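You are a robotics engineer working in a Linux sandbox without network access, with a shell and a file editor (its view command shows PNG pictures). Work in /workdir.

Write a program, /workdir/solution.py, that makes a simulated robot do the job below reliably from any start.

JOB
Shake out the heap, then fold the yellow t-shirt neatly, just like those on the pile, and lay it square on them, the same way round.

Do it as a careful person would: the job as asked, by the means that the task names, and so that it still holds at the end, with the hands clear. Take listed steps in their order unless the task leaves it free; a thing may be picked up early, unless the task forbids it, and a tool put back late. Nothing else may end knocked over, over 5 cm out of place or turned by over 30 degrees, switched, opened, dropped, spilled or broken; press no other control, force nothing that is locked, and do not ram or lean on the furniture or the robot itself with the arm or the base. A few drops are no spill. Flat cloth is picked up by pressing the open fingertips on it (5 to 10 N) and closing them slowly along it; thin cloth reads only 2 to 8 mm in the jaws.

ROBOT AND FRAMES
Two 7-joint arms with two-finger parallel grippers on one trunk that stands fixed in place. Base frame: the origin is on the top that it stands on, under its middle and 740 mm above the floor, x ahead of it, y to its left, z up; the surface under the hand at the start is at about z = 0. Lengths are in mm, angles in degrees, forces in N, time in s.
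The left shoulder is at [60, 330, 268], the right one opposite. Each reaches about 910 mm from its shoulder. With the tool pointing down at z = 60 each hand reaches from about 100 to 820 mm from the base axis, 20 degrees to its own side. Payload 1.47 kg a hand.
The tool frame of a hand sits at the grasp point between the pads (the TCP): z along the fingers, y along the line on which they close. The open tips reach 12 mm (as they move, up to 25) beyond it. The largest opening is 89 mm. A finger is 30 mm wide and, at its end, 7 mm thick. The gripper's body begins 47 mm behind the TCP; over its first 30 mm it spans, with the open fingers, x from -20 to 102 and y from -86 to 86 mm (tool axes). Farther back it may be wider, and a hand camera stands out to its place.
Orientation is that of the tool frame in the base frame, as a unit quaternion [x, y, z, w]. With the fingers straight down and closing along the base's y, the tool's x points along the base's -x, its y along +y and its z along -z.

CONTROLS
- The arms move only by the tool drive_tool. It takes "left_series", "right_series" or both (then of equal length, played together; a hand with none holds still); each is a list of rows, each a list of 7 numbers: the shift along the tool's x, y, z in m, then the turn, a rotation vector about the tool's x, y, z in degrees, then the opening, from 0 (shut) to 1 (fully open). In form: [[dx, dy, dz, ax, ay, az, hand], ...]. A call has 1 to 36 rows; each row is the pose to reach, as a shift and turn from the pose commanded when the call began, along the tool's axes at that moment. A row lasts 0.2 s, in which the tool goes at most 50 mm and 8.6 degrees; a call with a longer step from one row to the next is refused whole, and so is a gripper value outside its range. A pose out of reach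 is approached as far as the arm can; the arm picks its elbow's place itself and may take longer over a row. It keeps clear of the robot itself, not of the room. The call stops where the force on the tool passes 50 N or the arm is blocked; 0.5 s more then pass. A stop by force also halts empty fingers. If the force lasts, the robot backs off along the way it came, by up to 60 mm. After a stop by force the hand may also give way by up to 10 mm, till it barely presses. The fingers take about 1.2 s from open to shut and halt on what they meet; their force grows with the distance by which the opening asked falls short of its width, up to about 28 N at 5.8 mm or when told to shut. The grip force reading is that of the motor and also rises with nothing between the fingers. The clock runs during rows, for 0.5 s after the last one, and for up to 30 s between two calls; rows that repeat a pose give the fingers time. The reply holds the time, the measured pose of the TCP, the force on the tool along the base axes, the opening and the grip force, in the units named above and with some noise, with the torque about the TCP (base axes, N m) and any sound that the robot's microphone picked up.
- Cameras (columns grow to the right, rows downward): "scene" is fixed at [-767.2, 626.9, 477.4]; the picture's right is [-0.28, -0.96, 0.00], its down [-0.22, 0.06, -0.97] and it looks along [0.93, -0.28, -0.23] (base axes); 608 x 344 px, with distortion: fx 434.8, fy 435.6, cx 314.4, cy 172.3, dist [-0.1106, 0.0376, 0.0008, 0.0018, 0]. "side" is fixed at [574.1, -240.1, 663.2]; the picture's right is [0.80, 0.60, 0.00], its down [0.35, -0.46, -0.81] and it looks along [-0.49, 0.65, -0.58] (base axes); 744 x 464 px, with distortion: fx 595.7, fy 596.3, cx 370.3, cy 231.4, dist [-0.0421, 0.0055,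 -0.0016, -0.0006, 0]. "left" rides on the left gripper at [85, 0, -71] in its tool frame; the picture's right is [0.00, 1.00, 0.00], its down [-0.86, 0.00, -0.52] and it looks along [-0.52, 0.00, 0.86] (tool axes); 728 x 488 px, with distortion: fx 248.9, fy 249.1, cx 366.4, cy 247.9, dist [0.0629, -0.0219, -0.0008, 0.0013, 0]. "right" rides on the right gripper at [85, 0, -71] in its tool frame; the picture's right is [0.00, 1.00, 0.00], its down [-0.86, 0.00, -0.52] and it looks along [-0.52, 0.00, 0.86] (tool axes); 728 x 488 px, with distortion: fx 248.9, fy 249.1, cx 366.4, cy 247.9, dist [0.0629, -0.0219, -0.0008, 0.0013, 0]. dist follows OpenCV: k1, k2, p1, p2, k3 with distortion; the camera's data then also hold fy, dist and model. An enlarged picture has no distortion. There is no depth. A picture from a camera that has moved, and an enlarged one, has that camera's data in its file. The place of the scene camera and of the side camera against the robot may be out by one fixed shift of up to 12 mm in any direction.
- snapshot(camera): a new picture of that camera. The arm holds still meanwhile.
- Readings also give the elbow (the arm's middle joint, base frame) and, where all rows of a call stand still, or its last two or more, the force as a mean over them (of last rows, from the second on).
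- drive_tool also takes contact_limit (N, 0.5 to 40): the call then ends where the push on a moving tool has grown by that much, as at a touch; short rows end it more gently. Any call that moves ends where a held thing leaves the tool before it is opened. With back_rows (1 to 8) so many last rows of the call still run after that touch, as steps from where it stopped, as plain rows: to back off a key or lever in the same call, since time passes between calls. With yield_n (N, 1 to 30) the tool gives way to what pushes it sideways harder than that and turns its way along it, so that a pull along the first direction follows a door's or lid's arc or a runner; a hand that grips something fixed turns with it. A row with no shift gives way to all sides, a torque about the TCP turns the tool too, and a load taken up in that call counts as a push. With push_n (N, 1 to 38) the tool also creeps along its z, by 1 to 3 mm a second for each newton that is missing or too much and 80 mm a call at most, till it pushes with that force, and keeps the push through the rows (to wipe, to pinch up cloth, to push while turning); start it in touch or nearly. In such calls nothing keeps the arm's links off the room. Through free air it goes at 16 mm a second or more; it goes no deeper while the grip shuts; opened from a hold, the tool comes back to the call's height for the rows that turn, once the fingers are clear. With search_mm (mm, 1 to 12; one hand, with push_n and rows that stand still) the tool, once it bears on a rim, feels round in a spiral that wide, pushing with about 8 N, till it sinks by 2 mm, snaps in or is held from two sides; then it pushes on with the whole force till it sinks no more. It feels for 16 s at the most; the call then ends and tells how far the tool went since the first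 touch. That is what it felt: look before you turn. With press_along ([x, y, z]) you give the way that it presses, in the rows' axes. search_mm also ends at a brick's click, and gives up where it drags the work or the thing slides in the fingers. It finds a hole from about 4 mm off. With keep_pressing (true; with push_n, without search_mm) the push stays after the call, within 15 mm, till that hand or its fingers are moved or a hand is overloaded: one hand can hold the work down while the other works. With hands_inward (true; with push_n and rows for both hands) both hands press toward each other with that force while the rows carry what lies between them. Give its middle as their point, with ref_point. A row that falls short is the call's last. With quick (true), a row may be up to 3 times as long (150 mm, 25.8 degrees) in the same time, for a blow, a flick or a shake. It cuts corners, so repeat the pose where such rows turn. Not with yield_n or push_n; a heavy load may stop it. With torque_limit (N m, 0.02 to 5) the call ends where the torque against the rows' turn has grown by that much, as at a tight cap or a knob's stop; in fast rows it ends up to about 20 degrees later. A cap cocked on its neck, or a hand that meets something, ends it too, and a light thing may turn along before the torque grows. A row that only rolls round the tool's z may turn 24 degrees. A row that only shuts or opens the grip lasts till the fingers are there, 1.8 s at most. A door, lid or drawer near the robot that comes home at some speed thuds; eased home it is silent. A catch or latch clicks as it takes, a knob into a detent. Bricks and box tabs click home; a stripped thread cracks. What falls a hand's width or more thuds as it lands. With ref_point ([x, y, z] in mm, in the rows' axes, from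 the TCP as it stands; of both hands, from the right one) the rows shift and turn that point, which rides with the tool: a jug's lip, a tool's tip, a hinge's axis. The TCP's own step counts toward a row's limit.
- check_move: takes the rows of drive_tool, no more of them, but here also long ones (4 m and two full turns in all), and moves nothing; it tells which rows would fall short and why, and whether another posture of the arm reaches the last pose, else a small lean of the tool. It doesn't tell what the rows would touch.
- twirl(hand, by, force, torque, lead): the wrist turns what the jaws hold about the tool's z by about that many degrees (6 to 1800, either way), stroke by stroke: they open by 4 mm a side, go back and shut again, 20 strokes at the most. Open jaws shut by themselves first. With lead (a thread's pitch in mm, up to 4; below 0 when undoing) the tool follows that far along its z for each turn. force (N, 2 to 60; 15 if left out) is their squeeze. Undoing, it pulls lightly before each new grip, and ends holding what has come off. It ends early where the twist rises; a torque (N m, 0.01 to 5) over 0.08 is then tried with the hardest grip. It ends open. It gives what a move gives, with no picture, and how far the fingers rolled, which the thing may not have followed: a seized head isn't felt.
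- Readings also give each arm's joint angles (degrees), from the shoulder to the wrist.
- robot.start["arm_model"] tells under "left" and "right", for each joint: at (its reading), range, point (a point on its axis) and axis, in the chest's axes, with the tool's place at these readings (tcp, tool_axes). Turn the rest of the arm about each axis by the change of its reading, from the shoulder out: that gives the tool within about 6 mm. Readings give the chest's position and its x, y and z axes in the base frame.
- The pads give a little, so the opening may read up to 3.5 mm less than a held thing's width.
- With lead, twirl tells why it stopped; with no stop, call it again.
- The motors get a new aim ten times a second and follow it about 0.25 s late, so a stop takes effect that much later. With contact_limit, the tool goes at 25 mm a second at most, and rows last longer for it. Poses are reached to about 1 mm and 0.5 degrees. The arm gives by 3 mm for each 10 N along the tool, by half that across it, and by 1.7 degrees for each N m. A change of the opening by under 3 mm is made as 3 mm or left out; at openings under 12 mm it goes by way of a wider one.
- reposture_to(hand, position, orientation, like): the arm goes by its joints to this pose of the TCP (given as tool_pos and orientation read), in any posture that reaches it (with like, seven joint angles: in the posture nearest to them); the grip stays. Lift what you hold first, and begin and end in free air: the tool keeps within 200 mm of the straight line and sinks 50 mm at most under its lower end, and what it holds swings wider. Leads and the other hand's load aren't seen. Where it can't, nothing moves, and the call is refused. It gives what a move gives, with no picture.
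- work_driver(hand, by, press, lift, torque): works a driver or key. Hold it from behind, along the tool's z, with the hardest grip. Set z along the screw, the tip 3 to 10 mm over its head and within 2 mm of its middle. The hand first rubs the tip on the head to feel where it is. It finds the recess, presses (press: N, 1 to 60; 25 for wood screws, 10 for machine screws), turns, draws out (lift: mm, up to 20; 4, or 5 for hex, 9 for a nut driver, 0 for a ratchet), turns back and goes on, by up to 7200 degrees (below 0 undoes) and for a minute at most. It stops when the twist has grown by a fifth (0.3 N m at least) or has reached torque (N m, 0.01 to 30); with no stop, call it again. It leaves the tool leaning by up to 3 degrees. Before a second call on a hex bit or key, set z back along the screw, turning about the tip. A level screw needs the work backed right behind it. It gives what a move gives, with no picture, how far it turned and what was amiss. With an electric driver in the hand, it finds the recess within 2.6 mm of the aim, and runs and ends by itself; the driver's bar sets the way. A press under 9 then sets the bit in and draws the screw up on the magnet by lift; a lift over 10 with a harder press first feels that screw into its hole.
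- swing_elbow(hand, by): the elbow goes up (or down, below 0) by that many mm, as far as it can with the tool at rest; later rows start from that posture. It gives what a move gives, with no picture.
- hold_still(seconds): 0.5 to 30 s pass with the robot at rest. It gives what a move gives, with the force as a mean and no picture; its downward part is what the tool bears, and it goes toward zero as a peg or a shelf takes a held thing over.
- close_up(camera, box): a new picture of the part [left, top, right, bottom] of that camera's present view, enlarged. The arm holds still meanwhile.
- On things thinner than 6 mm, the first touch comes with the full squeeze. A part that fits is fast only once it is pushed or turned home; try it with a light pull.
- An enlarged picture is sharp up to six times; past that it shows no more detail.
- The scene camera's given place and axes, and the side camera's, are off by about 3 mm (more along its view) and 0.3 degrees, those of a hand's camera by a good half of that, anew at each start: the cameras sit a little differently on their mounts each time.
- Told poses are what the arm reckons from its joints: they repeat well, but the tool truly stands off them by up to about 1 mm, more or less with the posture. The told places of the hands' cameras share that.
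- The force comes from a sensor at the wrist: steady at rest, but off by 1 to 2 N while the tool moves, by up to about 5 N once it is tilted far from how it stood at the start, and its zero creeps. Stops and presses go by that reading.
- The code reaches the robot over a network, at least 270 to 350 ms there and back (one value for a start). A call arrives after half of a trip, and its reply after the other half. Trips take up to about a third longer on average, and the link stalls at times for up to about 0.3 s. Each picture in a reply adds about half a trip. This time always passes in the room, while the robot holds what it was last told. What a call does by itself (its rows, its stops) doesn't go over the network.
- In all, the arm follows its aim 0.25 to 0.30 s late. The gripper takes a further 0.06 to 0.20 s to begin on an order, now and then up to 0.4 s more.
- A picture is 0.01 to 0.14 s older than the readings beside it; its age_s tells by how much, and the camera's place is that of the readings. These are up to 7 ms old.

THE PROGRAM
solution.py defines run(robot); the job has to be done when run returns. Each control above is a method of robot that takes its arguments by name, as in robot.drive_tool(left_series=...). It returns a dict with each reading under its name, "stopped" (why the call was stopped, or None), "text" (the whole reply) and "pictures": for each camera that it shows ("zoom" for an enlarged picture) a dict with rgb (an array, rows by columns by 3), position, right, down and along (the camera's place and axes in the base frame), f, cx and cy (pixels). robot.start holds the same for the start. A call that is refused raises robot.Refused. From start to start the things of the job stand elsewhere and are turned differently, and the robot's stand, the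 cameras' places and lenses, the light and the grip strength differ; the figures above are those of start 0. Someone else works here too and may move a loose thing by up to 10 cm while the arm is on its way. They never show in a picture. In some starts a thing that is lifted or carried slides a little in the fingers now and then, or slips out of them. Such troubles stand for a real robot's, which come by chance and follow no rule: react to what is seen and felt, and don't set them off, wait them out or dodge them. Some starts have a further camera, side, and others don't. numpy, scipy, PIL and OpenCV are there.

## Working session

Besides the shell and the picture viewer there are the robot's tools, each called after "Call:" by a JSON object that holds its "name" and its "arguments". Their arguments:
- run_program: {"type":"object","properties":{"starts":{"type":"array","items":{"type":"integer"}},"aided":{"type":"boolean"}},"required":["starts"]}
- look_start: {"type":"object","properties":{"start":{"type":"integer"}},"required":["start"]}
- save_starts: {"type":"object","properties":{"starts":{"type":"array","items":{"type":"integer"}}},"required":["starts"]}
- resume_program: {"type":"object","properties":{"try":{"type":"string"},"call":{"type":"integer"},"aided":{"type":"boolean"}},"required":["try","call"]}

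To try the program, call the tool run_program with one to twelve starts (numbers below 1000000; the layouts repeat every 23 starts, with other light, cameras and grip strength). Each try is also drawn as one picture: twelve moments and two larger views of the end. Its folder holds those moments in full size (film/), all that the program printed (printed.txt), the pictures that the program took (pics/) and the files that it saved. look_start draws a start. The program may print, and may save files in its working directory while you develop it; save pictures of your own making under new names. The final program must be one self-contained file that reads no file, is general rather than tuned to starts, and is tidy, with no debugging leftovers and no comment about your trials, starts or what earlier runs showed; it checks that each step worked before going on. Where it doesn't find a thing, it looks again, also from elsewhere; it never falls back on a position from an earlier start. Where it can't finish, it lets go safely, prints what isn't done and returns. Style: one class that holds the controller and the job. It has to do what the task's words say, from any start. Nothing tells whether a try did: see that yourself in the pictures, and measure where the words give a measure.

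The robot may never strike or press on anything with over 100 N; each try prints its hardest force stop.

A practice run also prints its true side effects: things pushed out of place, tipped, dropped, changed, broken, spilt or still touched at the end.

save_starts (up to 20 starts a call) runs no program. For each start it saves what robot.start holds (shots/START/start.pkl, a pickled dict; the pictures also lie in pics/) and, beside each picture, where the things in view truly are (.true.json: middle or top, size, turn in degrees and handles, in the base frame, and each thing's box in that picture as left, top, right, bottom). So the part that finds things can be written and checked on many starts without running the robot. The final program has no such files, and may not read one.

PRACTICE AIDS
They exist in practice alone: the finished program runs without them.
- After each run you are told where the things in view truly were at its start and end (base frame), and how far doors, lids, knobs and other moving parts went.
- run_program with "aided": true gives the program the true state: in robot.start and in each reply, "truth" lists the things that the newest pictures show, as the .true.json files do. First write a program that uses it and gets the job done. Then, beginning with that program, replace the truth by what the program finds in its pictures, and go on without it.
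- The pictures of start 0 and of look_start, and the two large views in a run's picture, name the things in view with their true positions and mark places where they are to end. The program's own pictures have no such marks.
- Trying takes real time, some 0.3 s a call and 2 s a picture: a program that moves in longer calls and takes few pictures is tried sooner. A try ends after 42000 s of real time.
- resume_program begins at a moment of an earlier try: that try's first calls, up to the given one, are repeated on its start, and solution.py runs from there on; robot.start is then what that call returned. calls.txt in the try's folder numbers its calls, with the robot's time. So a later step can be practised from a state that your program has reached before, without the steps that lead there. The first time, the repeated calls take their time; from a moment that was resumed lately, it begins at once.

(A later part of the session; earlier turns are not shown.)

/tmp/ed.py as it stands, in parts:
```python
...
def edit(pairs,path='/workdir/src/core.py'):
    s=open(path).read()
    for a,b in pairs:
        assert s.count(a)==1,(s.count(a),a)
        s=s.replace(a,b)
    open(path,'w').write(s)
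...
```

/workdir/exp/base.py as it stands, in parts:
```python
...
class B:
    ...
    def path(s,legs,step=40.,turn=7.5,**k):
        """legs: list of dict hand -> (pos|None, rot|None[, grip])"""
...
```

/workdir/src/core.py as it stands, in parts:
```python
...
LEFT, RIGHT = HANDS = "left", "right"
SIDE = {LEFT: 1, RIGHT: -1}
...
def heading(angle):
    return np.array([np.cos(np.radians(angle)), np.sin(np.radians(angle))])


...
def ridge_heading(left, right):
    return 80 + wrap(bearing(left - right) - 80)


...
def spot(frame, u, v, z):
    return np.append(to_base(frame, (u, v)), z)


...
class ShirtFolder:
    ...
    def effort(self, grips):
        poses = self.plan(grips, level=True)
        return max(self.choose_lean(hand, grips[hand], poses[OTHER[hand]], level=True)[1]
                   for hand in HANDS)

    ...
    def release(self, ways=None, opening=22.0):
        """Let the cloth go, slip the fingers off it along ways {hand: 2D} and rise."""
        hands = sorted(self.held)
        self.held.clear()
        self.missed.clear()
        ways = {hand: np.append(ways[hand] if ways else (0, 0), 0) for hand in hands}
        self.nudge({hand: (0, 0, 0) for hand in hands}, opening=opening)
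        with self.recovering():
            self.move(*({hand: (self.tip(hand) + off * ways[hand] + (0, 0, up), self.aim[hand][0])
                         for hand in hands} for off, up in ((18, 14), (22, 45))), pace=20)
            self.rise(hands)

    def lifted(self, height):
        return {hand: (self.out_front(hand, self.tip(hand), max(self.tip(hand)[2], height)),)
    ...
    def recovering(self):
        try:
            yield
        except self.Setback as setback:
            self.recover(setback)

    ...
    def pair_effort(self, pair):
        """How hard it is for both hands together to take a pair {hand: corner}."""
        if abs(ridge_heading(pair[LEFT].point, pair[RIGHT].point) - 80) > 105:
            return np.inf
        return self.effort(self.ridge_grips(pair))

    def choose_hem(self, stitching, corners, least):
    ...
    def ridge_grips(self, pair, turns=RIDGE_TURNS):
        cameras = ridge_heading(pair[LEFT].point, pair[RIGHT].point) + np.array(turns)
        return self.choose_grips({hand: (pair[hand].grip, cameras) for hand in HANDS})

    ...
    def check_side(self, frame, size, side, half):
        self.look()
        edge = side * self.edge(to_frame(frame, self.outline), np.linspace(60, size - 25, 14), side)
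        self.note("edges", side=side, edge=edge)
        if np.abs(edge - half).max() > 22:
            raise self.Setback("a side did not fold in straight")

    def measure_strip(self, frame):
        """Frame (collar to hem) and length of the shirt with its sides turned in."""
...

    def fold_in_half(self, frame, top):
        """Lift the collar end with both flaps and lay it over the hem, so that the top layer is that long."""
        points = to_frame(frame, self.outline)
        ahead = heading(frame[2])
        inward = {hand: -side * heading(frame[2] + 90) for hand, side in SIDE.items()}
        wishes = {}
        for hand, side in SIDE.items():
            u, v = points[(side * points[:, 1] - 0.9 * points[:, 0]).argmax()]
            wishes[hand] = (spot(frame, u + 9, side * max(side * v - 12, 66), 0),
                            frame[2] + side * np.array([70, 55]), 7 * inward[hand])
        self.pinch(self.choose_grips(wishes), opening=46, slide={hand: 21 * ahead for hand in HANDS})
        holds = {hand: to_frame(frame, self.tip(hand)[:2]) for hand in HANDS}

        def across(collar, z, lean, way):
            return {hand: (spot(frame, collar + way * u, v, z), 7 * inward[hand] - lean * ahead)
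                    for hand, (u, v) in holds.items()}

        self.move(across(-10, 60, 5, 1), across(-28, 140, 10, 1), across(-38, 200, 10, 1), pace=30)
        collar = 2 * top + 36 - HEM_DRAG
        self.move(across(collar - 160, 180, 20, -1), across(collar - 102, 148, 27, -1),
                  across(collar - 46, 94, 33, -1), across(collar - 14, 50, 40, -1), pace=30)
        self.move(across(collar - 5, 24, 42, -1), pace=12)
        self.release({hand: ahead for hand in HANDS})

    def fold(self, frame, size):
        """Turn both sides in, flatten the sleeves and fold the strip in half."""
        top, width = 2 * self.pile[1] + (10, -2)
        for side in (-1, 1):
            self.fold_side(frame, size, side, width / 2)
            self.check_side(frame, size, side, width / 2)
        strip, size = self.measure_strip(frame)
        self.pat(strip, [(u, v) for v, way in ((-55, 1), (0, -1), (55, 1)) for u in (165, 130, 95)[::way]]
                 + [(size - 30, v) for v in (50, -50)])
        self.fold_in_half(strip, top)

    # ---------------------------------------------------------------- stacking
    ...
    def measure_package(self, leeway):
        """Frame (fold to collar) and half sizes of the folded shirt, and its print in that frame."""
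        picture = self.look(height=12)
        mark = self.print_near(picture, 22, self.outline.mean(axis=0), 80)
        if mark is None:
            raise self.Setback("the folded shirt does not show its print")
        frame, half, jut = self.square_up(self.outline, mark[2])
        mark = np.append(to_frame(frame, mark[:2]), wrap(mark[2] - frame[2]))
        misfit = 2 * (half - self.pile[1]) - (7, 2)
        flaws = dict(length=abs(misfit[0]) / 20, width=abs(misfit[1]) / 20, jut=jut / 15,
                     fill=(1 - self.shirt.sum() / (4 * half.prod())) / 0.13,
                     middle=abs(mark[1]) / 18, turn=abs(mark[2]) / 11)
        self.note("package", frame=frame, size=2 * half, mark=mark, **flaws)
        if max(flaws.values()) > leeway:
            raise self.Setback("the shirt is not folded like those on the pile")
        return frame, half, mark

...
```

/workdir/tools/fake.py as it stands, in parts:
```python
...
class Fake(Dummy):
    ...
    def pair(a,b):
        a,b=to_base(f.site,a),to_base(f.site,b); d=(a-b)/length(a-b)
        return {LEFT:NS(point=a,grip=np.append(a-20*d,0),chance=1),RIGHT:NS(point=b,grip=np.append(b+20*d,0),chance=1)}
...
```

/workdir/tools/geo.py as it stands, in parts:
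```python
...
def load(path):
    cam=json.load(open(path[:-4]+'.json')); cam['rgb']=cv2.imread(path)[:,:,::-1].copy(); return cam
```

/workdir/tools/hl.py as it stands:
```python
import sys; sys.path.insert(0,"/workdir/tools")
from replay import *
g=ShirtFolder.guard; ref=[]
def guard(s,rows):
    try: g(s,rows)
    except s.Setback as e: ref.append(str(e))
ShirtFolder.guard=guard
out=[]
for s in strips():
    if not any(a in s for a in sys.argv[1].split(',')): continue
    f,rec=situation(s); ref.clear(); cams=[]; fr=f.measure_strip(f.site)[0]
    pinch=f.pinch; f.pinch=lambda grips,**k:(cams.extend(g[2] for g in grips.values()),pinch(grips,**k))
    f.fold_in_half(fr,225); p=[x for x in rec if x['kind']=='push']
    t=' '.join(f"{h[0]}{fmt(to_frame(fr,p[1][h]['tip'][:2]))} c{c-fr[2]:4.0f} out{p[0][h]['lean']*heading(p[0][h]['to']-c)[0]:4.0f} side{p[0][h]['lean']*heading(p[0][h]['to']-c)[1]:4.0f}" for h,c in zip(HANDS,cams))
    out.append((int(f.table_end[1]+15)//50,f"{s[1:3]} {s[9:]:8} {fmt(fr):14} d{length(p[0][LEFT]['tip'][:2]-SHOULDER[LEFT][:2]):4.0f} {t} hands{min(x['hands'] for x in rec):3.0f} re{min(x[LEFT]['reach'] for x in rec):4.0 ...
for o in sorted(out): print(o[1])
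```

View /workdir/viz/a.jpg

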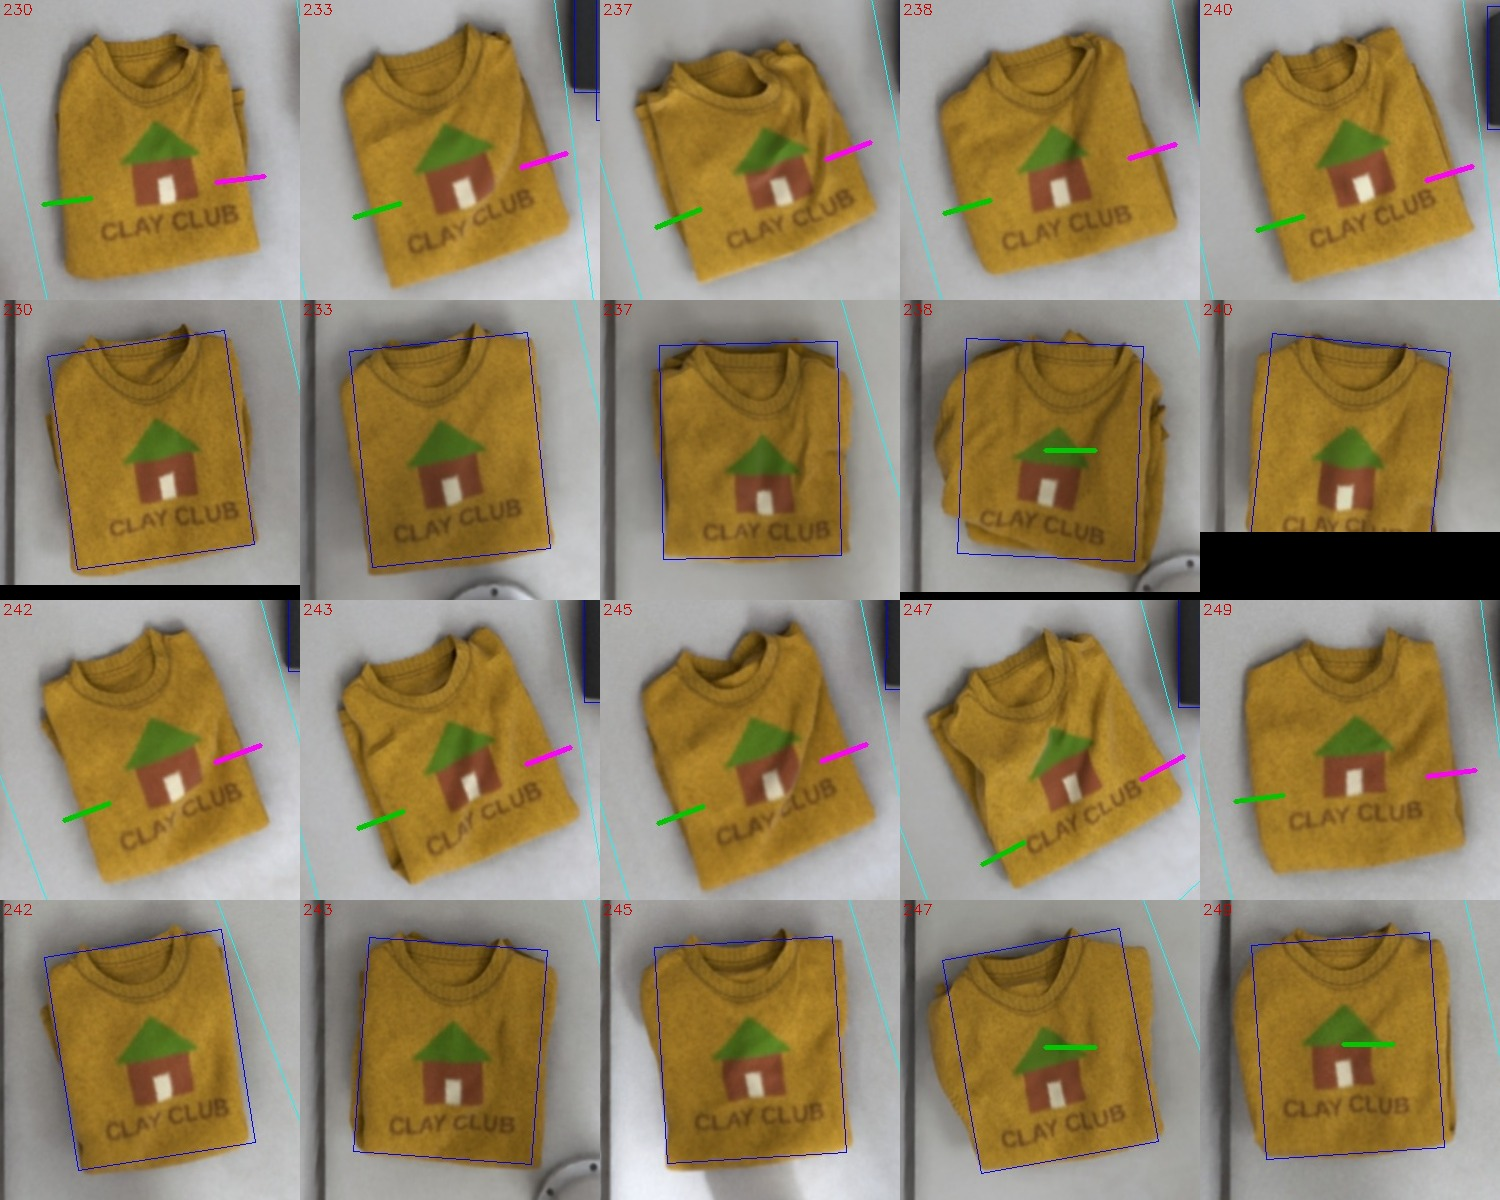

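```bash
cd /workdir; cat tools/ed.py; cat > /tmp/e.py <<'E'
import sys; sys.path.insert(0,'/workdir/tools')
from ed import *
edit([
("""            wishes[hand] = (spot(frame, u + 9, side * max(side * v - 12, 66), 0),
                            frame[2] + side * np.array([70, 55]), 7 * inward[hand])
""","""            turns = (70, 55, 85, 100) if hand == LEFT else (-70, -55)
            wishes[hand] = (spot(frame, max(u, 14) + 9, side * max(side * v - 12, 66), 0),
                            frame[2] + np.array(turns), 7 * inward[hand])
"""),
])
E
python3 /tmp/e.py; python3 tools/hl.py 04
```

```text
import re
def edit(pairs,path='/workdir/src/core.py'):
    s=open(path).read()
    for a,b in pairs:
        assert s.count(a)==1,(s.count(a),a)
        s=s.replace(a,b)
    open(path,'w').write(s)
def method(name,text,path='/workdir/src/core.py',after=None):
    s=open(path).read()
    pat=lambda n: re.search(r'^(    @staticmethod\n)?    def '+n+r'\(.*?(?=^    def |^    @static|^    # -----|^\S)',s,re.S|re.M)
    m=pat(name); text=text.strip('\n')+'\n\n' if text.strip() else ''
    if m:
        if s[m.end()]!=' ': text+='\n'
        s=s[:m.start()]+text+s[m.end():]
    else: m=pat(after); s=s[:m.end()]+text+s[m.end():]
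    open(path,'w').write(s)
45 11/v22   [177,49,14]    d 231 l[56,79] c  70 out   8 side  -1 r[62,-81] c -70 out  -7 side   2 hands  5 re 185 el -21 
45 20/v12   [232,37,20]    d 266 l[51,79] c  70 out   3 side  -2 r[52,-72] c -70 out  -7 side   2 hands  8 re 195 el   5 
46 78/v19   [211,41,14]    d 276 l[56,59] c  70 out  -2 side  -2 r[64,-77] c -70 out  -7 side   2 hands  3 re 188 el   3 
46 81/v12   [165,39,16]    d 240 l[42,64] c  55 out  10 side  -4 r[52,-65] c -70 out  -7 side   2 hands  3 re 187 el -21 
46 88/v14   [215,92,7]     d 242 l[47,70] c 100 out   4 side   3 r[48,-63] c -70 out -18 side   2 hands 11 re 191 el  -2 
48 130/v23  [185,-22,21]   d 305 l[51,62] c  70 out  -7 side  -2 r[54,-68] c -70 out  -7 side   2 hands  8 re 197 el   9 
48 135/v12  [200,28,16]    d 264 l[49,69] c  55 out   5 side  -6 r[46,-66] c -70 out  -7 side   2 hands  6 re 184 el -14 
48 136/v13  [193,56,11]    d 251 l[39,56] c  55 out  10 side  -3 r[42,-59] c -70 out -18 side   3 hands  6 re 187 el -11 
49 245/v12  [189,27,15]    d 262 l[58,76] c  85 out   3 side  -2 r[42,-66] c -70 out -14 side   1 hands 11 re 189 el  -5 
49 249/v19  [209,76,8]     d 243 l[58,86] c 100 out   4 side   3 r[55,-77] c -70 out  -7 side   2 hands 17 re 191 el   3 
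45 16/v13   [227,99,14]    d 236 l[50,76] c 100 out   9 side  -0 r[49,-62] c -70 out -25 side   2 hands 17 re 184 el   8 
45 16/v22   [213,94,14]    d 228 l[51,67] c  55 out  21 side  -5 r[74,-85] c -70 out  -7 side   2 hands 17 re 185 el  -8 
45 21/v19   [210,72,12]    d 247 l[37,56] c  55 out  10 side  -3 r[46,-63] c -70 out -13 side   1 hands  8 re 185 el -12 
46 72/v23   [204,84,8]     d 243 l[48,56] c  55 out  17 side  -4 r[64,-72] c -70 out  -7 side   2 hands  0 re 188 el -13 
48 133/v10  [230,69,10]    d 264 l[51,75] c 100 out  -1 side   4 r[43,-66] c -70 out  -7 side   2 hands 11 re 191 el   7 
49 233/v14  [200,8,17]     d 284 l[53,69] c  70 out  -2 side  -2 r[44,-66] c -70 out  -7 side   2 hands  1 re 196 el   3 
49 242/v16  [184,10,22]    d 279 l[45,56] c  55 out  -1 side  -3 r[42,-59] c -70 out -14 side   2 hands  7 re 191 el   2 
49 244/v13  [237,38,27]    d 276 l[59,66] c  70 out  -2 side  -3 r[56,-66] c -70 out  -7 side   2 hands -1 re 186 el   8 
45 13/v22   [226,144,15]   d 212 l[53,72] c 100 out  11 side   4 r[46,-67] c -70 out -25 side   3 hands 15 re 185 el  47 
46 76/v14   [247,131,16]   d 233 l[54,75] c 100 out   9 side  -1 r[45,-60] c -70 out -25 side   3 hands 12 re 192 el  59 
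46 83/v17   [210,109,12]   d 217 l[50,78] c 100 out  15 side   3 r[46,-62] c -70 out -29 side   5 hands 17 re 183 el  10 
48 123/v13  [221,118,17]   d 224 l[56,70] c 100 out  11 side   3 r[48,-67] c -70 out -25 side   4 hands 12 re 186 el  28 
48 131/v12  [202,140,10]   d 205 l[60,73] c 100 out  15 side   4 r[47,-59] c -70 out -29 side   4 hands 14 re 189 el  10 
49 232/v12  [200,142,14]   d 197 l[58,70] c 100 out  15 side   2 r[50,-64] c -70 out -29 side   5 hands 11 re 184 el  30 
49 232/v26  [206,177,10]   d 181 l[49,72] c 100 out  20 side   2 r[45,-65] c -70 out -29 side   4 hands  8 re 185 el  67 
49 238/v13  [208,129,17]   d 202 l[48,70] c 100 out  15 side   1 r[44,-59] c -70 out -29 side   7 hands 10 re 182 el  10 
49 238/v24  [209,148,15]   d 201 l[58,70] c 100 out  15 side   2 r[42,-59] c -70 out -22 side   7 hands 12 re 184 el  42 
45 8/v17    [219,157,13]   d 202 l[55,73] c 100 out  15 side   3 r[42,-62] c -70 out -25 side   2 hands  9 re 190 el  64 
46 71/v10   [229,151,17]   d 218 l[75,81] c 100 out  15 side   1 r[44,-59] c -70 out -14 side   1 hands 12 re 185 el  84 
46 71/v23   [234,151,16]   d 216 l[54,70] c 100 out  11 side   4 r[56,-70] c -70 out -25 side   3 hands 18 re 187 el  63 
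49 237/v15  [216,151,16]   d 193 l[50,76] c 100 out  15 side   1 r[59,-60] c -70 out -29 side   6 hands 11 re 181 el  46 
49 243/v12  [204,140,15]   d 192 l[54,77] c 100 out  15 side   2 r[42,-63] c -70 out -25 side   3 hands 12 re 184 el  35 
45 17/v19   [219,198,24]   d 174 l[64,80] c 100 out  22 side  -0 r[47,-72] c -70 out -28 side   2 hands 15 re 182 el 155 
45 22/v13   [229,242,14]   d 188 l[54,67] c  55 out -28 side  -2 r[60,-82] c -70 out  -7 side   2 hands 27 re 183 el 165 
46 79/v12   [226,240,16]   d 180 l[46,56] c  55 out -30 side   4 r[46,-67] c -70 out  -7 side   2 hands 10 re 184 el 163 
46 79/v23   [217,262,11]   d 171 l[41,57] c  55 out -26 side   3 r[46,-68] c -70 out  -7 side   2 hands 11 re 184 el 173 
48 116/v10  [217,261,11]   d 174 l[45,67] c  55 out -28 side  -3 r[42,-63] c -70 out  -7 side   2 hands 14 re 181 el 171 
48 132/v15  [210,248,13]   d 165 l[45,57] c  55 out -30 side   2 r[49,-64] c -70 out  -7 side   2 hands 10 re 182 el 171 
49 247/v13  [224,214,21]   d 174 l[60,84] c 100 out  22 side   1 r[47,-62] c -70 out -24 side   5 hands 11 re 185 el 152 
49 247/v26  [236,217,22]   d 182 l[49,70] c 100 out  22 side   1 r[44,-59] c -70 out -21 side  16 hands 10 re 182 el 146 
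45 1/v08    [217,258,12]   d 189 l[62,60] c  55 out -28 side  -2 r[46,-64] c -70 out  -7 side   2 hands 13 re 187 el 177 
46 69/v21   [175,251,16]   d 131 l[52,62] c  55 out -28 side  15 r[72,-79] c -70 out  -7 side   2 hands 12 re 180 el 168 
46 73/v10   [230,256,10]   d 188 l[45,62] c  55 out -28 side  -3 r[53,-72] c -70 out  -7 side   2 hands 14 re 187 el 173 
46 75/v14   [215,291,8]    d 177 l[43,56] c  55 out -28 side  -4 r[45,-61] c -70 out  -7 side   2 hands 12 re 190 el 177 
46 75/v27   [216,256,12]   d 173 l[45,56] c  55 out -30 side   2 r[43,-65] c -70 out  -7 side   2 hands 11 re 184 el 177 
48 121/v13  [215,256,13]   d 164 l[39,57] c  55 out -30 side   2 r[50,-69] c -70 out  -7 side   2 hands 11 re 185 el 160 
49 230/v09  [215,290,8]    d 176 l[42,56] c  55 out -21 side   5 r[53,-70] c -70 out  -7 side   2 hands 11 re 189 el 178 
49 240/v27  [215,234,14]   d 170 l[51,70] c 100 out  27 side   3 r[44,-61] c -70 out -26 side   9 hands  9 re 182 el 171 
```

```bash
cd /workdir; cat > /tmp/e.py <<'E'
import sys; sys.path.insert(0,'/workdir/tools')
from ed import *
edit([
("""            turns = (70, 55, 85, 100) if hand == LEFT else (-70, -55)
            wishes[hand] = (spot(frame, max(u, 14) + 9, side * max(side * v - 12, 66), 0),
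""","""            turns = (70, 55, 100) if hand == LEFT else (-70, -55)
            wishes[hand] = (spot(frame, max(u, 14) + 9, side * max(side * v - 12, apart / 2), 0),
"""),
("def fold_in_half(self, frame, top):","def fold_in_half(self, frame, top, apart=132):"),
("""        if abs(ridge_heading(pair[LEFT].point, pair[RIGHT].point) - 80) > 105:
            return np.inf
        return self.effort(self.ridge_grips(pair))
""","""        if abs(ridge_heading(pair[LEFT].point, pair[RIGHT].point) - 80) < 105:
            with contextlib.suppress(self.Setback):
                return self.effort(self.ridge_grips(pair))
        return np.inf
"""),
("2 * self.pile[1] + (10, -2)","2 * self.pile[1] + (10, -9)"),
("""        self.fold_in_half(strip, top)
""","""        with self.recovering():
            return self.fold_in_half(strip, top)
        for side in (-1, 1):
            self.check_side(frame, size, side, width / 2)
        self.fold_in_half(self.measure_strip(frame)[0], top, apart=146)
"""),
("misfit = 2 * (half - self.pile[1]) - (7, 2)","misfit = 2 * (half - self.pile[1]) - (7, -2)"),
])
E
python3 /tmp/e.py
python3 - <<'E'
import pickle
s=pickle.load(open('/workdir/shots/7/start.pkl','rb'))
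print([j['range'] for j in s['arm_model']['left']['joints']] if 'joints' in s['arm_model']['left'] else s['arm_model']['left'].keys())
E
sed -i "s/f,rec=situation(s); ref.clear(); cams=\[\]; fr=f.measure_strip(f.site)\[0\]/f,rec=situation(s); ref.clear(); cams=[]; fr=f.measure_strip(f.site)[0]; P=to_frame(fr,f.outline); P[:,1]-=np.sign(P[:,1])*np.clip((abs(P[:,1])-55)\/25,0,1)*3.5; f.outline=to_base(fr,P)/; s/el{min(x\[LEFT\]\['elbow'\] for x in rec):4.0f} /el{min(x[LEFT]['elbow'] for x in rec):4.0f} j7 {max(x[LEFT]['j7'] for x in rec):4.0f} {max(x[RIGHT]['j7'] for x in rec):4.0f} /" tools/hl.py; python3 tools/hl.py 048,049
```

```text
dict_keys(['at', 'range', 'point', 'axis', 'slides', 'tcp', 'tool_axes'])
48 130/v23  [185,-22,21]   d 308 l[51,59] c  70 out  -7 side  -2 r[54,-65] c -70 out  -7 side   2 hands  1 re 200 el   7 j7  159   98 
48 135/v12  [200,28,16]    d 267 l[49,66] c  55 out   5 side  -6 r[46,-62] c -70 out  -7 side   2 hands -0 re 188 el -12 j7  134  109 
48 136/v13  [193,56,11]    d 251 l[39,56] c  55 out  10 side  -3 r[42,-59] c -70 out -18 side   3 hands  6 re 187 el -11 j7  132  118 
49 245/v12  [189,27,15]    d 265 l[52,65] c  55 out   5 side  -5 r[42,-62] c -70 out  -7 side   2 hands -4 re 187 el -16 j7  135  111 
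49 249/v19  [209,76,8]     d 245 l[58,83] c 100 out   4 side   3 r[55,-74] c -70 out  -7 side   2 hands 18 re 194 el   4 j7  151  119 
48 133/v10  [230,69,10]    d 267 l[51,72] c 100 out   4 side   3 r[43,-63] c -70 out -11 side   5 hands 11 re 194 el   7 j7  154  116 
49 233/v14  [200,8,17]     d 287 l[48,62] c  55 out  -1 side  -2 r[44,-62] c -70 out  -7 side   2 hands -2 re 200 el   7 j7  130  108 
49 242/v16  [184,10,22]    d 279 l[45,56] c  55 out  -1 side  -3 r[42,-59] c -70 out -14 side   2 hands  7 re 191 el   2 j7  143   97 
49 244/v13  [237,38,27]    d 279 l[55,59] c  55 out  -1 side  -3 r[56,-63] c -70 out  -7 side   2 hands -2 re 189 el  11 j7  133   92 
48 123/v13  [221,118,17]   d 221 l[51,70] c 100 out  15 side   1 r[48,-64] c -70 out -29 side   7 hands 11 re 184 el  23 j7  162  111 
48 131/v12  [202,140,10]   d 207 l[60,70] c 100 out  14 side  -1 r[46,-59] c -70 out -29 side   4 hands 11 re 186 el   9 j7  155  124 
49 232/v12  [200,142,14]   d 197 l[58,70] c 100 out  15 side   2 r[50,-61] c -70 out -29 side   5 hands 12 re 184 el  30 j7  157  119 
49 232/v26  [206,177,10]   d 182 l[49,70] c 100 out  20 side   2 r[45,-62] c -70 out -24 side  12 hands 11 re 182 el  65 j7  151  126 
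49 238/v13  [208,129,17]   d 202 l[48,70] c 100 out  15 side   1 r[43,-59] c -70 out -29 side   7 hands 10 re 181 el   9 j7  163  116 
49 238/v24  [209,148,15]   d 193 l[45,70] c 100 out  15 side   2 r[42,-59] c -70 out -29 side   6 hands 10 re 184 el  27 j7  157  119 
49 237/v15  [216,151,16]   d 195 l[50,72] c 100 out  15 side   1 r[59,-59] c -70 out -29 side   6 hands  7 re 183 el  44 j7  157  115 
49 243/v12  [204,140,15]   d 195 l[54,74] c 100 out  15 side   2 r[42,-60] c -70 out -22 side   7 hands 11 re 182 el  33 j7  157  119 
48 116/v10  [217,261,11]   d 175 l[45,63] c  55 out -28 side  -3 r[42,-60] c -70 out  -7 side   2 hands 13 re 180 el 174 j7   59  128 
48 132/v15  [210,248,13]   d 164 l[44,56] c  55 out -30 side   2 r[49,-60] c -70 out  -7 side   2 hands 12 re 181 el 171 j7   63  125 
49 247/v13  [224,214,21]   d 176 l[60,80] c 100 out  22 side   1 r[47,-59] c -70 out -21 side   9 hands 12 re 187 el 153 j7  150  113 
49 247/v26  [236,217,22]   d 182 l[49,70] c 100 out  22 side   1 r[44,-59] c -70 out -21 side  16 hands 10 re 182 el 146 j7  153  111 
48 121/v13  [215,256,13]   d 165 l[39,56] c  55 out -30 side   2 r[50,-66] c -70 out  -7 side   2 hands 14 re 185 el 160 j7   62  124 
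49 230/v09  [215,290,8]    d 176 l[42,56] c  55 out -21 side   5 r[53,-67] c -70 out  -7 side   2 hands 13 re 189 el 178 j7   56  130 
49 240/v27  [215,234,14]   d 170 l[45,56] c  55 out -27 side   9 r[44,-59] c -70 out  -7 side   2 hands 12 re 187 el 176 j7   67  123 
```

```bash
cd /workdir; python3 - <<'E'
import pickle,glob,re,numpy as np
s=pickle.load(open('/workdir/shots/7/start.pkl','rb'))
print(s['arm_model']['left']['range'])
o=[]
for d in sorted(glob.glob('runs/04[5-9]_start*')):
    for l in open(d+'/log.txt'):
        m=re.search(r'# >> (\w+)',l)
        if m: act=m[1]
        m=re.search(r'w[\d.]+ (\[[-\d,]+\]) (\[[-\d,]+\]) (.*)',l)
        if m:
            q=eval(m[1])
            if abs(q[6])>152 and int(l[1:].split()[0])>3: o.append((abs(q[6]),d[5:],act,l[:60],m[1],m[3][:60]))
for a in sorted(o)[::-1][:16]: print(*a)
E
grep -n "fold_in_half" -A12 runs/049_start243/log.txt | cut -c1-200
```

```text
[[-175.0, 175.0], [-116.0, 118.0], [-175.0, 175.0], [-3.0, 181.0], [-175.0, 175.0], [-95.0, 178.0], [-175.0, 175.0]]
170 047_start101 shake_by_pair [130 352s r2268]   l[190,269,13]t38 F7 w2.9 r[473,-8,6]t7 F8 [20,-4,26,163,-13,58,170] drive push_n 
170 047_start101 shake_by_pair [129 346s r2210]   l[190,267,15]t38 F1 w35.9 r[471,-10,8]t7  [20,-4,26,162,-13,58,170] drive contact_limit 
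168 049_start249 shake_by_pair [94 255s r3901]   l[226,301,10]t25 F6 w3.0 r[471,19,4]t0 F8  [6,-12,15,167,-6,48,168] drive push_n 
168 049_start249 shake_by_pair [93 249s r3658]   l[226,300,12]t25 F1 w36.1 r[468,17,7]t0 F0 [6,-12,14,167,-6,49,168] drive contact_limit 
167 046_start71 shake_by_pair [292 772s r5858]   l[265,305,7]t18 F10 w2.0 r[317,89,4]t1 F8 [3,-11,10,166,-6,42,167] drive push_n 
167 046_start71 shake_by_pair [291 766s r5782]   l[265,304,11]t18 F0 w35.7 r[316,86,7]t0 F [3,-11,10,165,-6,43,167] drive contact_limit 
166 049_start232 shake_by_pair [333 894s r13702]   l[225,333,11]t23 F10 w6.7 r[445,133,4]t1 [-2,-16,11,170,-5,47,166] drive push_n 
166 049_start232 shake_by_pair [332 891s r13618]   l[225,333,12]t23 F3 w35.5 r[443,131,7]t0 [-2,-16,11,170,-5,47,166] drive contact_limit 
166 045_start15 shake_by_pair [215 528s r5664]   l[192,106,190]t21 F1 w88.7 r[350,-300,300 [46,-22,16,139,0,82,166] drive  
165 049_start232 shake_by_pair [47 127s r2093]   l[224,317,12]t23 F8 w2.4 r[478,94,5]t7 F7  [3,-15,9,169,-4,48,165] drive push_n 
165 049_start232 shake_by_pair [46 121s r1871]   l[224,318,12]t22 F4 w36.5 r[476,93,9]t7 F0 [3,-15,9,169,-4,48,165] drive contact_limit 
165 045_start13 shake_by_hem [98 224s r2053]   l[255,338,7]t16 F9 w3.1 r[481,255,5]t5 F9  [-6,-15,8,170,-3,40,165] drive push_n 
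165 045_start13 shake_by_hem [97 221s r2019]   l[255,338,10]t16 F0 w36.1 r[480,253,9]t5 F [-5,-15,8,169,-3,41,165] drive  
165 045_start11 shake_by_pair [62 153s r1633]   l[266,257,9]t14 F8 w5.3 r[504,31,6]t0 F7 w [14,-13,11,167,-4,38,165] drive push_n 
165 045_start11 shake_by_pair [61 147s r1466]   l[264,257,11]t15 F2 w35.6 r[503,30,7]t0 F1 [14,-13,11,167,-4,39,165] drive  
164 049_start242 shake_by_pair [133 330s r4950]   l[164,136,26]t10 F1 w21.6 r[233,-76,25]t0 [37,-23,33,170,14,40,164] drive  
224:[178 489s r7042] # >> fold_in_half 
225-[178 489s r7042] # pinch g={l:([218,220,0] [2,-7] 84.7) r:([245,79,0] [-2,7] -55.3)}
226-[179 491s r7044]   l[318,220,190]t7 F1 w88.7 r[350,-300,300]t0 F1 w88.7 [19,-42,-1,156,6,63,101] [5,-37,0,134,0,83,6] repos  
227-[180 495s r7048]   l[318,220,190]t7 F1 w88.7 r[245,79,190]t7 F1 w88.7 [19,-42,-1,156,6,63,101] [59,-7,4,129,6,53,115] repos  
228-[181 497s r7049]   l[217,220,95]t15 F1 w45.5 r[244,78,95]t12 F1 w46.1 [23,-43,-2,170,11,62,100] [59,0,5,140,13,31,108] drive  
229-[182 502s r7079]   l[219,220,14]t29 F1 w45.5 r[245,79,16]t30 F1 w45.5 [14,-16,47,168,-13,45,153] [59,12,2,142,73,24,48] drive contact_limit 
230-[183 504s r7143]   l[240,219,12]t29 F3 w6.5 r[261,92,13]t30 F1 w5.2 [9,-12,47,166,-20,43,155] [58,15,1,138,71,25,49] drive push_n 
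231-[184 508s r7279]   l[202,210,200]t12 F1 w4.0 r[223,82,200]t15 F0 w3.6 [19,-61,3,161,14,84,103] [68,-7,-6,127,16,58,109] drive  
232-[185 512s r7429]   l[446,274,50]t40 F1 w4.0 r[491,153,51]t16 F1 w3.6 [8,31,-11,106,20,84,72] [51,57,-14,57,24,79,90] drive  
233-[186 514s r7500]   l[455,275,25]t43 F1 w4.0 r[499,153,25]t9 F2 w3.6 [7,37,-11,101,20,85,72] [57,58,-18,59,19,74,94] drive  
234-[187 515s r7562]   l[454,276,25]t43 F1 w22.0 r[498,153,23]t9 F1 w21.6 [7,37,-11,101,20,85,72] [57,58,-18,59,19,74,94] drive  
235-[188 518s r7642]   l[475,281,69]t42 F0 w22.0 r[520,159,68]t20 F1 w21.6 [6,36,-11,94,19,92,73] [45,57,-11,55,29,77,85] drive  
236-[189 521s r7644]   l[476,281,139]t22 F1 w22.0 r[520,158,139]t14 F1 w21.6 [14,11,-13,113,12,76,80] [50,45,-14,65,25,72,88] drive  
```

```bash
cd /workdir; cat > /tmp/e.py <<'E'
import sys; sys.path.insert(0,'/workdir/tools')
from ed import *
edit([
("""        for hand, side in SIDE.items():
            u, v = points[(side * points[:, 1] - 0.9 * points[:, 0]).argmax()]
            turns = (70, 55, 100) if hand == LEFT else (-70, -55)
            wishes[hand] = (spot(frame, max(u, 14) + 9, side * max(side * v - 12, apart / 2), 0),
                            frame[2] + np.array(turns), 7 * inward[hand])
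""","""        for hand, turns, lean in ((LEFT, (70, 55, 94), 7), (RIGHT, (-70, -55), 14)):
            side = SIDE[hand]
            u, v = points[(side * points[:, 1] - 0.9 * points[:, 0]).argmax()]
            wishes[hand] = (spot(frame, max(u, 14) + 9, side * max(side * v - 12, apart / 2), 0),
                            frame[2] + np.array(turns), lean * inward[hand])
"""),
])
E
python3 /tmp/e.py; python3 tools/hl.py 04
```

```text
45 11/v22   [177,49,14]    d 234 l[56,75] c  70 out   8 side  -1 r[62,-77] c -70 out -13 side   5 hands 13 re 188 el -16 j7  145  110 
45 20/v12   [232,37,20]    d 269 l[51,75] c  70 out   3 side  -2 r[52,-68] c -70 out -13 side   5 hands 17 re 198 el   6 j7  144   98 
46 78/v19   [211,41,14]    d 275 l[55,59] c  70 out  -2 side  -2 r[64,-73] c -70 out -13 side   5 hands 11 re 188 el   3 j7  136  107 
46 81/v12   [165,39,16]    d 243 l[42,61] c  55 out  10 side  -4 r[52,-62] c -70 out -13 side   5 hands  9 re 190 el -21 j7  144  116 
46 88/v14   [215,92,7]     d 242 l[47,67] c  94 out   4 side   4 r[48,-60] c -70 out -24 side   5 hands 12 re 188 el  -2 j7  144  120 
48 130/v23  [185,-22,21]   d 308 l[51,59] c  70 out  -7 side  -2 r[54,-65] c -70 out -13 side   5 hands  9 re 200 el   7 j7  159   94 
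48 135/v12  [200,28,16]    d 267 l[53,69] c  70 out   3 side  -2 r[46,-62] c -70 out -13 side   5 hands  3 re 197 el   1 j7  145  104 
48 136/v13  [193,56,11]    d 251 l[39,56] c  55 out  10 side  -3 r[42,-59] c -70 out -20 side   3 hands  7 re 187 el -11 j7  132  116 
49 245/v12  [189,27,15]    d 265 l[56,68] c  70 out   3 side  -2 r[42,-62] c -70 out -13 side   5 hands  3 re 196 el   0 j7  145  110 
49 249/v19  [209,76,8]     d 245 l[59,81] c  94 out   4 side   3 r[55,-74] c -70 out -13 side   5 hands 12 re 194 el   4 j7  145  116 
45 16/v13   [227,99,14]    d 239 l[51,71] c  94 out   4 side   2 r[49,-59] c -70 out -20 side   3 hands 10 re 186 el   7 j7  149  112 
45 16/v22   [213,94,14]    d 231 l[57,75] c  94 out   9 side   1 r[74,-82] c -70 out -13 side   5 hands  9 re 194 el  12 j7  155  108 
45 21/v19   [210,72,12]    d 247 l[37,56] c  55 out  10 side  -3 r[46,-59] c -70 out -13 side   5 hands  0 re 185 el -12 j7  128  116 
46 72/v23   [204,84,8]     d 243 l[47,56] c  55 out  17 side  -4 r[64,-68] c -70 out -13 side   5 hands  9 re 188 el -13 j7  129  116 
48 133/v10  [230,69,10]    d 267 l[52,70] c  94 out  -1 side   4 r[43,-63] c -70 out -13 side   5 hands 11 re 196 el   7 j7  145  113 
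49 233/v14  [200,8,17]     d 287 l[53,65] c  70 out  -2 side  -2 r[44,-62] c -70 out -13 side   5 hands 10 re 200 el   7 j7  145  103 
49 242/v16  [184,10,22]    d 279 l[49,59] c  70 out  -2 side  -3 r[42,-59] c -70 out -13 side   5 hands  2 re 191 el   2 j7  158  102 
49 244/v13  [237,38,27]    d 279 l[59,62] c  70 out  -2 side  -3 r[56,-63] c -70 out -13 side   5 hands  8 re 189 el  11 j7  148   89 
45 13/v22   [226,144,15]   d 213 l[53,67] c  94 out  14 side  -1 r[46,-63] c -70 out -28 side   9 hands 11 re 184 el  46 j7  152  114 
46 76/v14   [247,131,16]   d 236 l[55,70] c  94 out   9 side   0 r[45,-59] c -70 out -24 side   7 hands 12 re 184 el  58 j7  148  109 
46 83/v17   [210,109,12]   d 220 l[51,72] c  94 out  14 side  -0 r[46,-59] c -70 out -29 side   9 hands 11 re 186 el  11 j7  156  116 
48 123/v13  [221,118,17]   d 221 l[52,67] c  94 out   9 side  -0 r[48,-64] c -70 out -24 side   7 hands 12 re 183 el  23 j7  156  109 
48 131/v12  [202,140,10]   d 207 l[61,68] c  94 out  14 side   0 r[46,-59] c -70 out -29 side   8 hands 11 re 186 el   8 j7  149  122 
49 232/v12  [200,142,14]   d 197 l[58,67] c  94 out  20 side   2 r[50,-61] c -70 out -23 side  17 hands 11 re 185 el  30 j7  155  117 
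49 232/v26  [206,177,10]   d 182 l[50,67] c  94 out  20 side   4 r[45,-62] c -70 out -28 side  19 hands 12 re 183 el  63 j7  145  125 
49 238/v13  [208,129,17]   d 202 l[48,67] c  94 out  15 side   3 r[43,-59] c -70 out -28 side  10 hands 10 re 183 el   9 j7  157  112 
49 238/v24  [209,148,15]   d 193 l[46,67] c  94 out  15 side   4 r[42,-59] c -70 out -23 side  17 hands 14 re 181 el  27 j7  151  117 
45 8/v17    [219,157,13]   d 205 l[56,67] c  94 out  15 side   4 r[42,-59] c -70 out -28 side   9 hands 10 re 191 el  61 j7  144  118 
46 71/v10   [229,151,17]   d 220 l[76,76] c  94 out  20 side   1 r[44,-59] c -70 out -17 side   8 hands 10 re 187 el  81 j7  150  112 
46 71/v23   [234,151,16]   d 216 l[54,67] c  94 out  14 side  -2 r[56,-67] c -70 out -28 side   9 hands 11 re 188 el  63 j7  150  111 
49 237/v15  [216,151,16]   d 195 l[44,59] c  55 out  31 side  -2 r[59,-59] c -70 out -20 side   4 hands  6 re 182 el  30 j7  142  113 
49 243/v12  [204,140,15]   d 195 l[54,72] c  94 out  15 side   4 r[42,-60] c -70 out -28 side   9 hands 12 re 183 el  32 j7  151  117 
45 17/v19   [219,198,24]   d 177 l[64,74] c  94 out  22 side   2 r[47,-68] c -70 out -27 side   4 hands  8 re 184 el 157 j7  150  108 
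45 22/v13   [229,242,14]   d 189 l[54,64] c  55 out -28 side  -2 r[60,-79] c -70 out -13 side   5 hands 20 re 182 el 167 j7   64  117 
46 79/v12   [226,240,16]   d 179 l[46,56] c  55 out -30 side   4 r[46,-63] c -70 out -13 side   5 hands 14 re 184 el 164 j7   68  118 
46 79/v23   [217,262,11]   d 171 l[41,56] c  55 out -30 side   1 r[46,-65] c -70 out -13 side   5 hands 10 re 184 el 173 j7   60  126 
48 116/v10  [217,261,11]   d 175 l[45,63] c  55 out -28 side  -3 r[42,-60] c -70 out -13 side   5 hands 13 re 180 el 174 j7   59  127 
48 132/v15  [210,248,13]   d 164 l[44,56] c  55 out -30 side   2 r[49,-60] c -70 out -13 side   5 hands 12 re 181 el 171 j7   63  124 
49 247/v13  [224,214,21]   d 176 l[60,78] c  94 out  22 side   3 r[47,-59] c -70 out -28 side  11 hands 12 re 187 el 153 j7  144  111 
49 247/v26  [236,217,22]   d 182 l[49,67] c  94 out  22 side   3 r[44,-59] c -70 out -28 side  18 hands 14 re 183 el 147 j7  147  109 
45 1/v08    [217,258,12]   d 190 l[62,56] c  55 out -28 side  -2 r[46,-61] c -70 out -13 side   5 hands 11 re 187 el 179 j7   61  124 
46 69/v21   [175,251,16]   d 124 l[49,67] c  94 out  43 side  -7 r[72,-75] c -70 out -27 side -22 hands-17 re 170 el 163 j7  169  120 the hands would meet
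46 73/v10   [230,256,10]   d 189 l[45,59] c  55 out -28 side  -3 r[53,-69] c -70 out -13 side   5 hands 11 re 187 el 175 j7   60  125 
46 75/v14   [215,291,8]    d 177 l[43,56] c  55 out -28 side  -4 r[44,-59] c -70 out -13 side   5 hands 12 re 190 el 177 j7   56  131 
46 75/v27   [216,256,12]   d 172 l[45,56] c  55 out -30 side   2 r[43,-61] c -70 out -13 side   5 hands 12 re 184 el 166 j7   61  125 
48 121/v13  [215,256,13]   d 165 l[39,56] c  55 out -30 side   2 r[50,-66] c -70 out -13 side   5 hands 14 re 185 el 160 j7   62  123 
49 230/v09  [215,290,8]    d 176 l[42,56] c  55 out -21 side   5 r[53,-67] c -70 out -13 side   5 hands 13 re 189 el 178 j7   56  129 
49 240/v27  [215,234,14]   d 170 l[45,56] c  55 out -27 side   9 r[44,-59] c -70 out -13 side   5 hands 13 re 187 el 176 j7   67  122 
```

```bash
cd /workdir; cat > /tmp/e.py <<'E'
import sys; sys.path.insert(0,'/workdir/tools')
from ed import *
edit([
("((LEFT, (70, 55, 94), 7), (RIGHT, (-70, -55), 14))","((LEFT, (70, 55, 100), 7), (RIGHT, (-70, -55, -85), 14))"),
("frame[2] + np.array(turns), lean * inward[hand])","frame[2] + np.array(turns), -lean * heading(frame[2] + turns[0]))"),
])
E
python3 /tmp/e.py; python3 tools/hl.py 04 | cut -c1-12,27-200
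```

```text
45 11/v22    d 234 l[56,75] c  70 out   8 side   2 r[62,-77] c -70 out -14 side  -0 hands 11 re 193 el -12 j7  143  110 
45 20/v12    d 269 l[51,75] c  70 out  -2 side  -0 r[52,-68] c -70 out -14 side  -0 hands 17 re 186 el   3 j7  138   98 
46 78/v19    d 275 l[55,59] c  70 out  -2 side   1 r[64,-73] c -70 out -14 side  -0 hands 11 re 194 el   4 j7  134  107 
46 81/v12    d 243 l[42,61] c  55 out   9 side  -2 r[52,-62] c -70 out -14 side  -0 hands 10 re 193 el -11 j7  142  116 
46 88/v14    d 242 l[47,70] c 100 out   5 side   5 r[48,-60] c -70 out -25 side   0 hands 13 re 191 el   4 j7  149  120 
48 130/v23   d 308 l[51,59] c  70 out  -7 side  -0 r[54,-65] c -70 out -14 side  -0 hands  9 re 203 el   7 j7  153   94 
48 135/v12   d 267 l[53,69] c  70 out  -2 side   0 r[46,-62] c -70 out -14 side  -0 hands 10 re 185 el  -4 j7  140  104 
48 136/v13   d 251 l[39,56] c  55 out   9 side  -0 r[42,-59] c -70 out -21 side  -2 hands  7 re 191 el  -2 j7  129  116 
49 245/v12   d 265 l[56,68] c  70 out  -2 side   0 r[42,-62] c -70 out -14 side  -0 hands  9 re 183 el -11 j7  140  110 
49 249/v19   d 245 l[56,72] c  70 out   3 side   2 r[55,-74] c -70 out -14 side  -0 hands 13 re 185 el  -4 j7  123  116 
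45 16/v13    d 239 l[50,73] c 100 out   5 side   4 r[49,-59] c -70 out -21 side  -1 hands 11 re 184 el   7 j7  153  112 
45 16/v22    d 231 l[57,77] c 100 out   5 side   4 r[74,-82] c -70 out -14 side  -0 hands 22 re 186 el  11 j7  155  108 
45 21/v19    d 247 l[37,56] c  55 out   2 side   2 r[46,-59] c -70 out -14 side  -0 hands  0 re 185 el  -6 j7  118  116 
46 72/v23    d 243 l[51,59] c  70 out   3 side   2 r[64,-68] c -70 out -14 side  -0 hands  0 re 183 el  -6 j7  126  115 
48 133/v10   d 267 l[49,62] c  70 out  -2 side   1 r[43,-63] c -70 out -14 side  -0 hands  4 re 189 el   8 j7  122  112 
49 233/v14   d 287 l[53,65] c  70 out  -7 side  -0 r[44,-62] c -70 out -14 side  -0 hands 11 re 186 el   7 j7  141  103 
49 242/v16   d 279 l[49,59] c  70 out  -2 side  -0 r[42,-59] c -70 out -14 side  -0 hands -1 re 194 el   6 j7  154  102 
49 244/v13   d 279 l[59,62] c  70 out  -2 side  -1 r[56,-63] c -70 out -14 side  -0 hands  6 re 194 el   4 j7  146   89 
45 13/v22    d 213 l[53,70] c 100 out  16 side   4 r[46,-63] c -70 out -29 side   4 hands 13 re 186 el  46 j7  153  114 
46 76/v14    d 236 l[54,72] c 100 out   5 side   4 r[45,-59] c -70 out -21 side  -1 hands 11 re 185 el  58 j7  148  110 
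46 83/v17    d 220 l[50,74] c 100 out  10 side   2 r[46,-59] c -70 out -25 side   1 hands 11 re 185 el  13 j7  156  116 
48 123/v13   d 221 l[51,70] c 100 out  10 side   1 r[48,-64] c -70 out -25 side   2 hands 11 re 189 el  23 j7  160  109 
48 131/v12   d 207 l[60,70] c 100 out  14 side   1 r[46,-59] c -70 out -29 side   3 hands 11 re 190 el   9 j7  153  122 
49 232/v12   d 197 l[58,70] c 100 out  16 side   4 r[50,-61] c -70 out -29 side   4 hands 12 re 184 el  30 j7  155  117 
49 232/v26   d 182 l[49,70] c 100 out  16 side   6 r[45,-62] c -70 out -27 side   7 hands 11 re 182 el  65 j7  144  124 
49 238/v13   d 202 l[48,70] c 100 out  16 side   3 r[43,-59] c -70 out -29 side   5 hands 10 re 181 el   9 j7  161  113 
49 238/v24   d 193 l[45,70] c 100 out  16 side   4 r[42,-59] c -70 out -29 side   4 hands 11 re 184 el  27 j7  155  118 
45 8/v17     d 205 l[55,70] c 100 out  16 side   5 r[42,-59] c -70 out -22 side   5 hands 12 re 192 el  62 j7  149  118 
46 71/v10    d 220 l[75,78] c 100 out  16 side   3 r[44,-59] c -70 out -14 side  -0 hands 12 re 185 el  82 j7  150  112 
46 71/v23    d 216 l[54,70] c 100 out  16 side   4 r[56,-67] c -70 out -29 side   5 hands 14 re 187 el  63 j7  151  111 
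49 237/v15   d 195 l[50,72] c 100 out  16 side   4 r[59,-59] c -70 out -29 side   5 hands  7 re 183 el  44 j7  155  112 
49 243/v12   d 195 l[54,74] c 100 out  12 side   6 r[42,-60] c -70 out -25 side   2 hands 13 re 182 el  33 j7  151  117 
45 17/v19    d 177 l[64,76] c 100 out  19 side   5 r[47,-68] c -70 out -21 side  -0 hands 10 re 183 el 156 j7  149  108 
45 22/v13    d 189 l[54,64] c  55 out -29 side   1 r[60,-79] c -70 out -14 side  -0 hands 20 re 193 el 167 j7   64  117 
46 79/v12    d 179 l[46,56] c  55 out -26 side   7 r[46,-63] c -70 out -14 side  -0 hands 14 re 184 el 164 j7   68  118 
46 79/v23    d 171 l[41,56] c  55 out -29 side  -1 r[46,-65] c -70 out -14 side  -0 hands 10 re 183 el 173 j7   60  125 
48 116/v10   d 175 l[45,63] c  55 out -29 side  -1 r[42,-60] c -70 out -14 side  -0 hands 13 re 186 el 174 j7   59  126 
48 132/v15   d 164 l[44,56] c  55 out -26 side   6 r[49,-60] c -70 out -14 side  -0 hands 12 re 183 el 171 j7   63  123 
49 247/v13   d 176 l[60,80] c 100 out  23 side   3 r[47,-59] c -70 out -22 side   7 hands 12 re 189 el 153 j7  149  111 
49 247/v26   d 182 l[49,70] c 100 out  19 side   5 r[44,-59] c -70 out -28 side   6 hands 10 re 182 el 146 j7  146  111 
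45 1/v08     d 190 l[62,56] c  55 out -29 side  -0 r[46,-61] c -70 out -14 side  -0 hands 11 re 198 el 179 j7   61  123 
46 69/v21    d 124 l[43,56] c  55 out -29 side  17 r[72,-75] c -70 out -14 side  -0 hands 13 re 183 el 167 j7   66  120 
46 73/v10    d 189 l[45,59] c  55 out -29 side  -1 r[53,-69] c -70 out -14 side  -0 hands 11 re 197 el 175 j7   60  124 
46 75/v14    d 177 l[43,56] c  55 out -29 side  -2 r[44,-59] c -70 out -14 side   0 hands 12 re 191 el 177 j7   56  130 
46 75/v27    d 172 l[45,56] c  55 out -29 side  -0 r[43,-61] c -70 out -14 side  -0 hands 12 re 182 el 166 j7   61  124 
48 121/v13   d 165 l[39,56] c  55 out -26 side   6 r[50,-66] c -70 out -14 side  -0 hands 14 re 186 el 160 j7   62  121 
49 230/v09   d 176 l[42,56] c  55 out -25 side   0 r[53,-67] c -70 out -14 side  -0 hands 13 re 190 el 178 j7   56  128 
49 240/v27   d 170 l[45,56] c  55 out -31 side   5 r[44,-59] c -70 out -14 side  -0 hands 13 re 187 el 176 j7   67  120 
```

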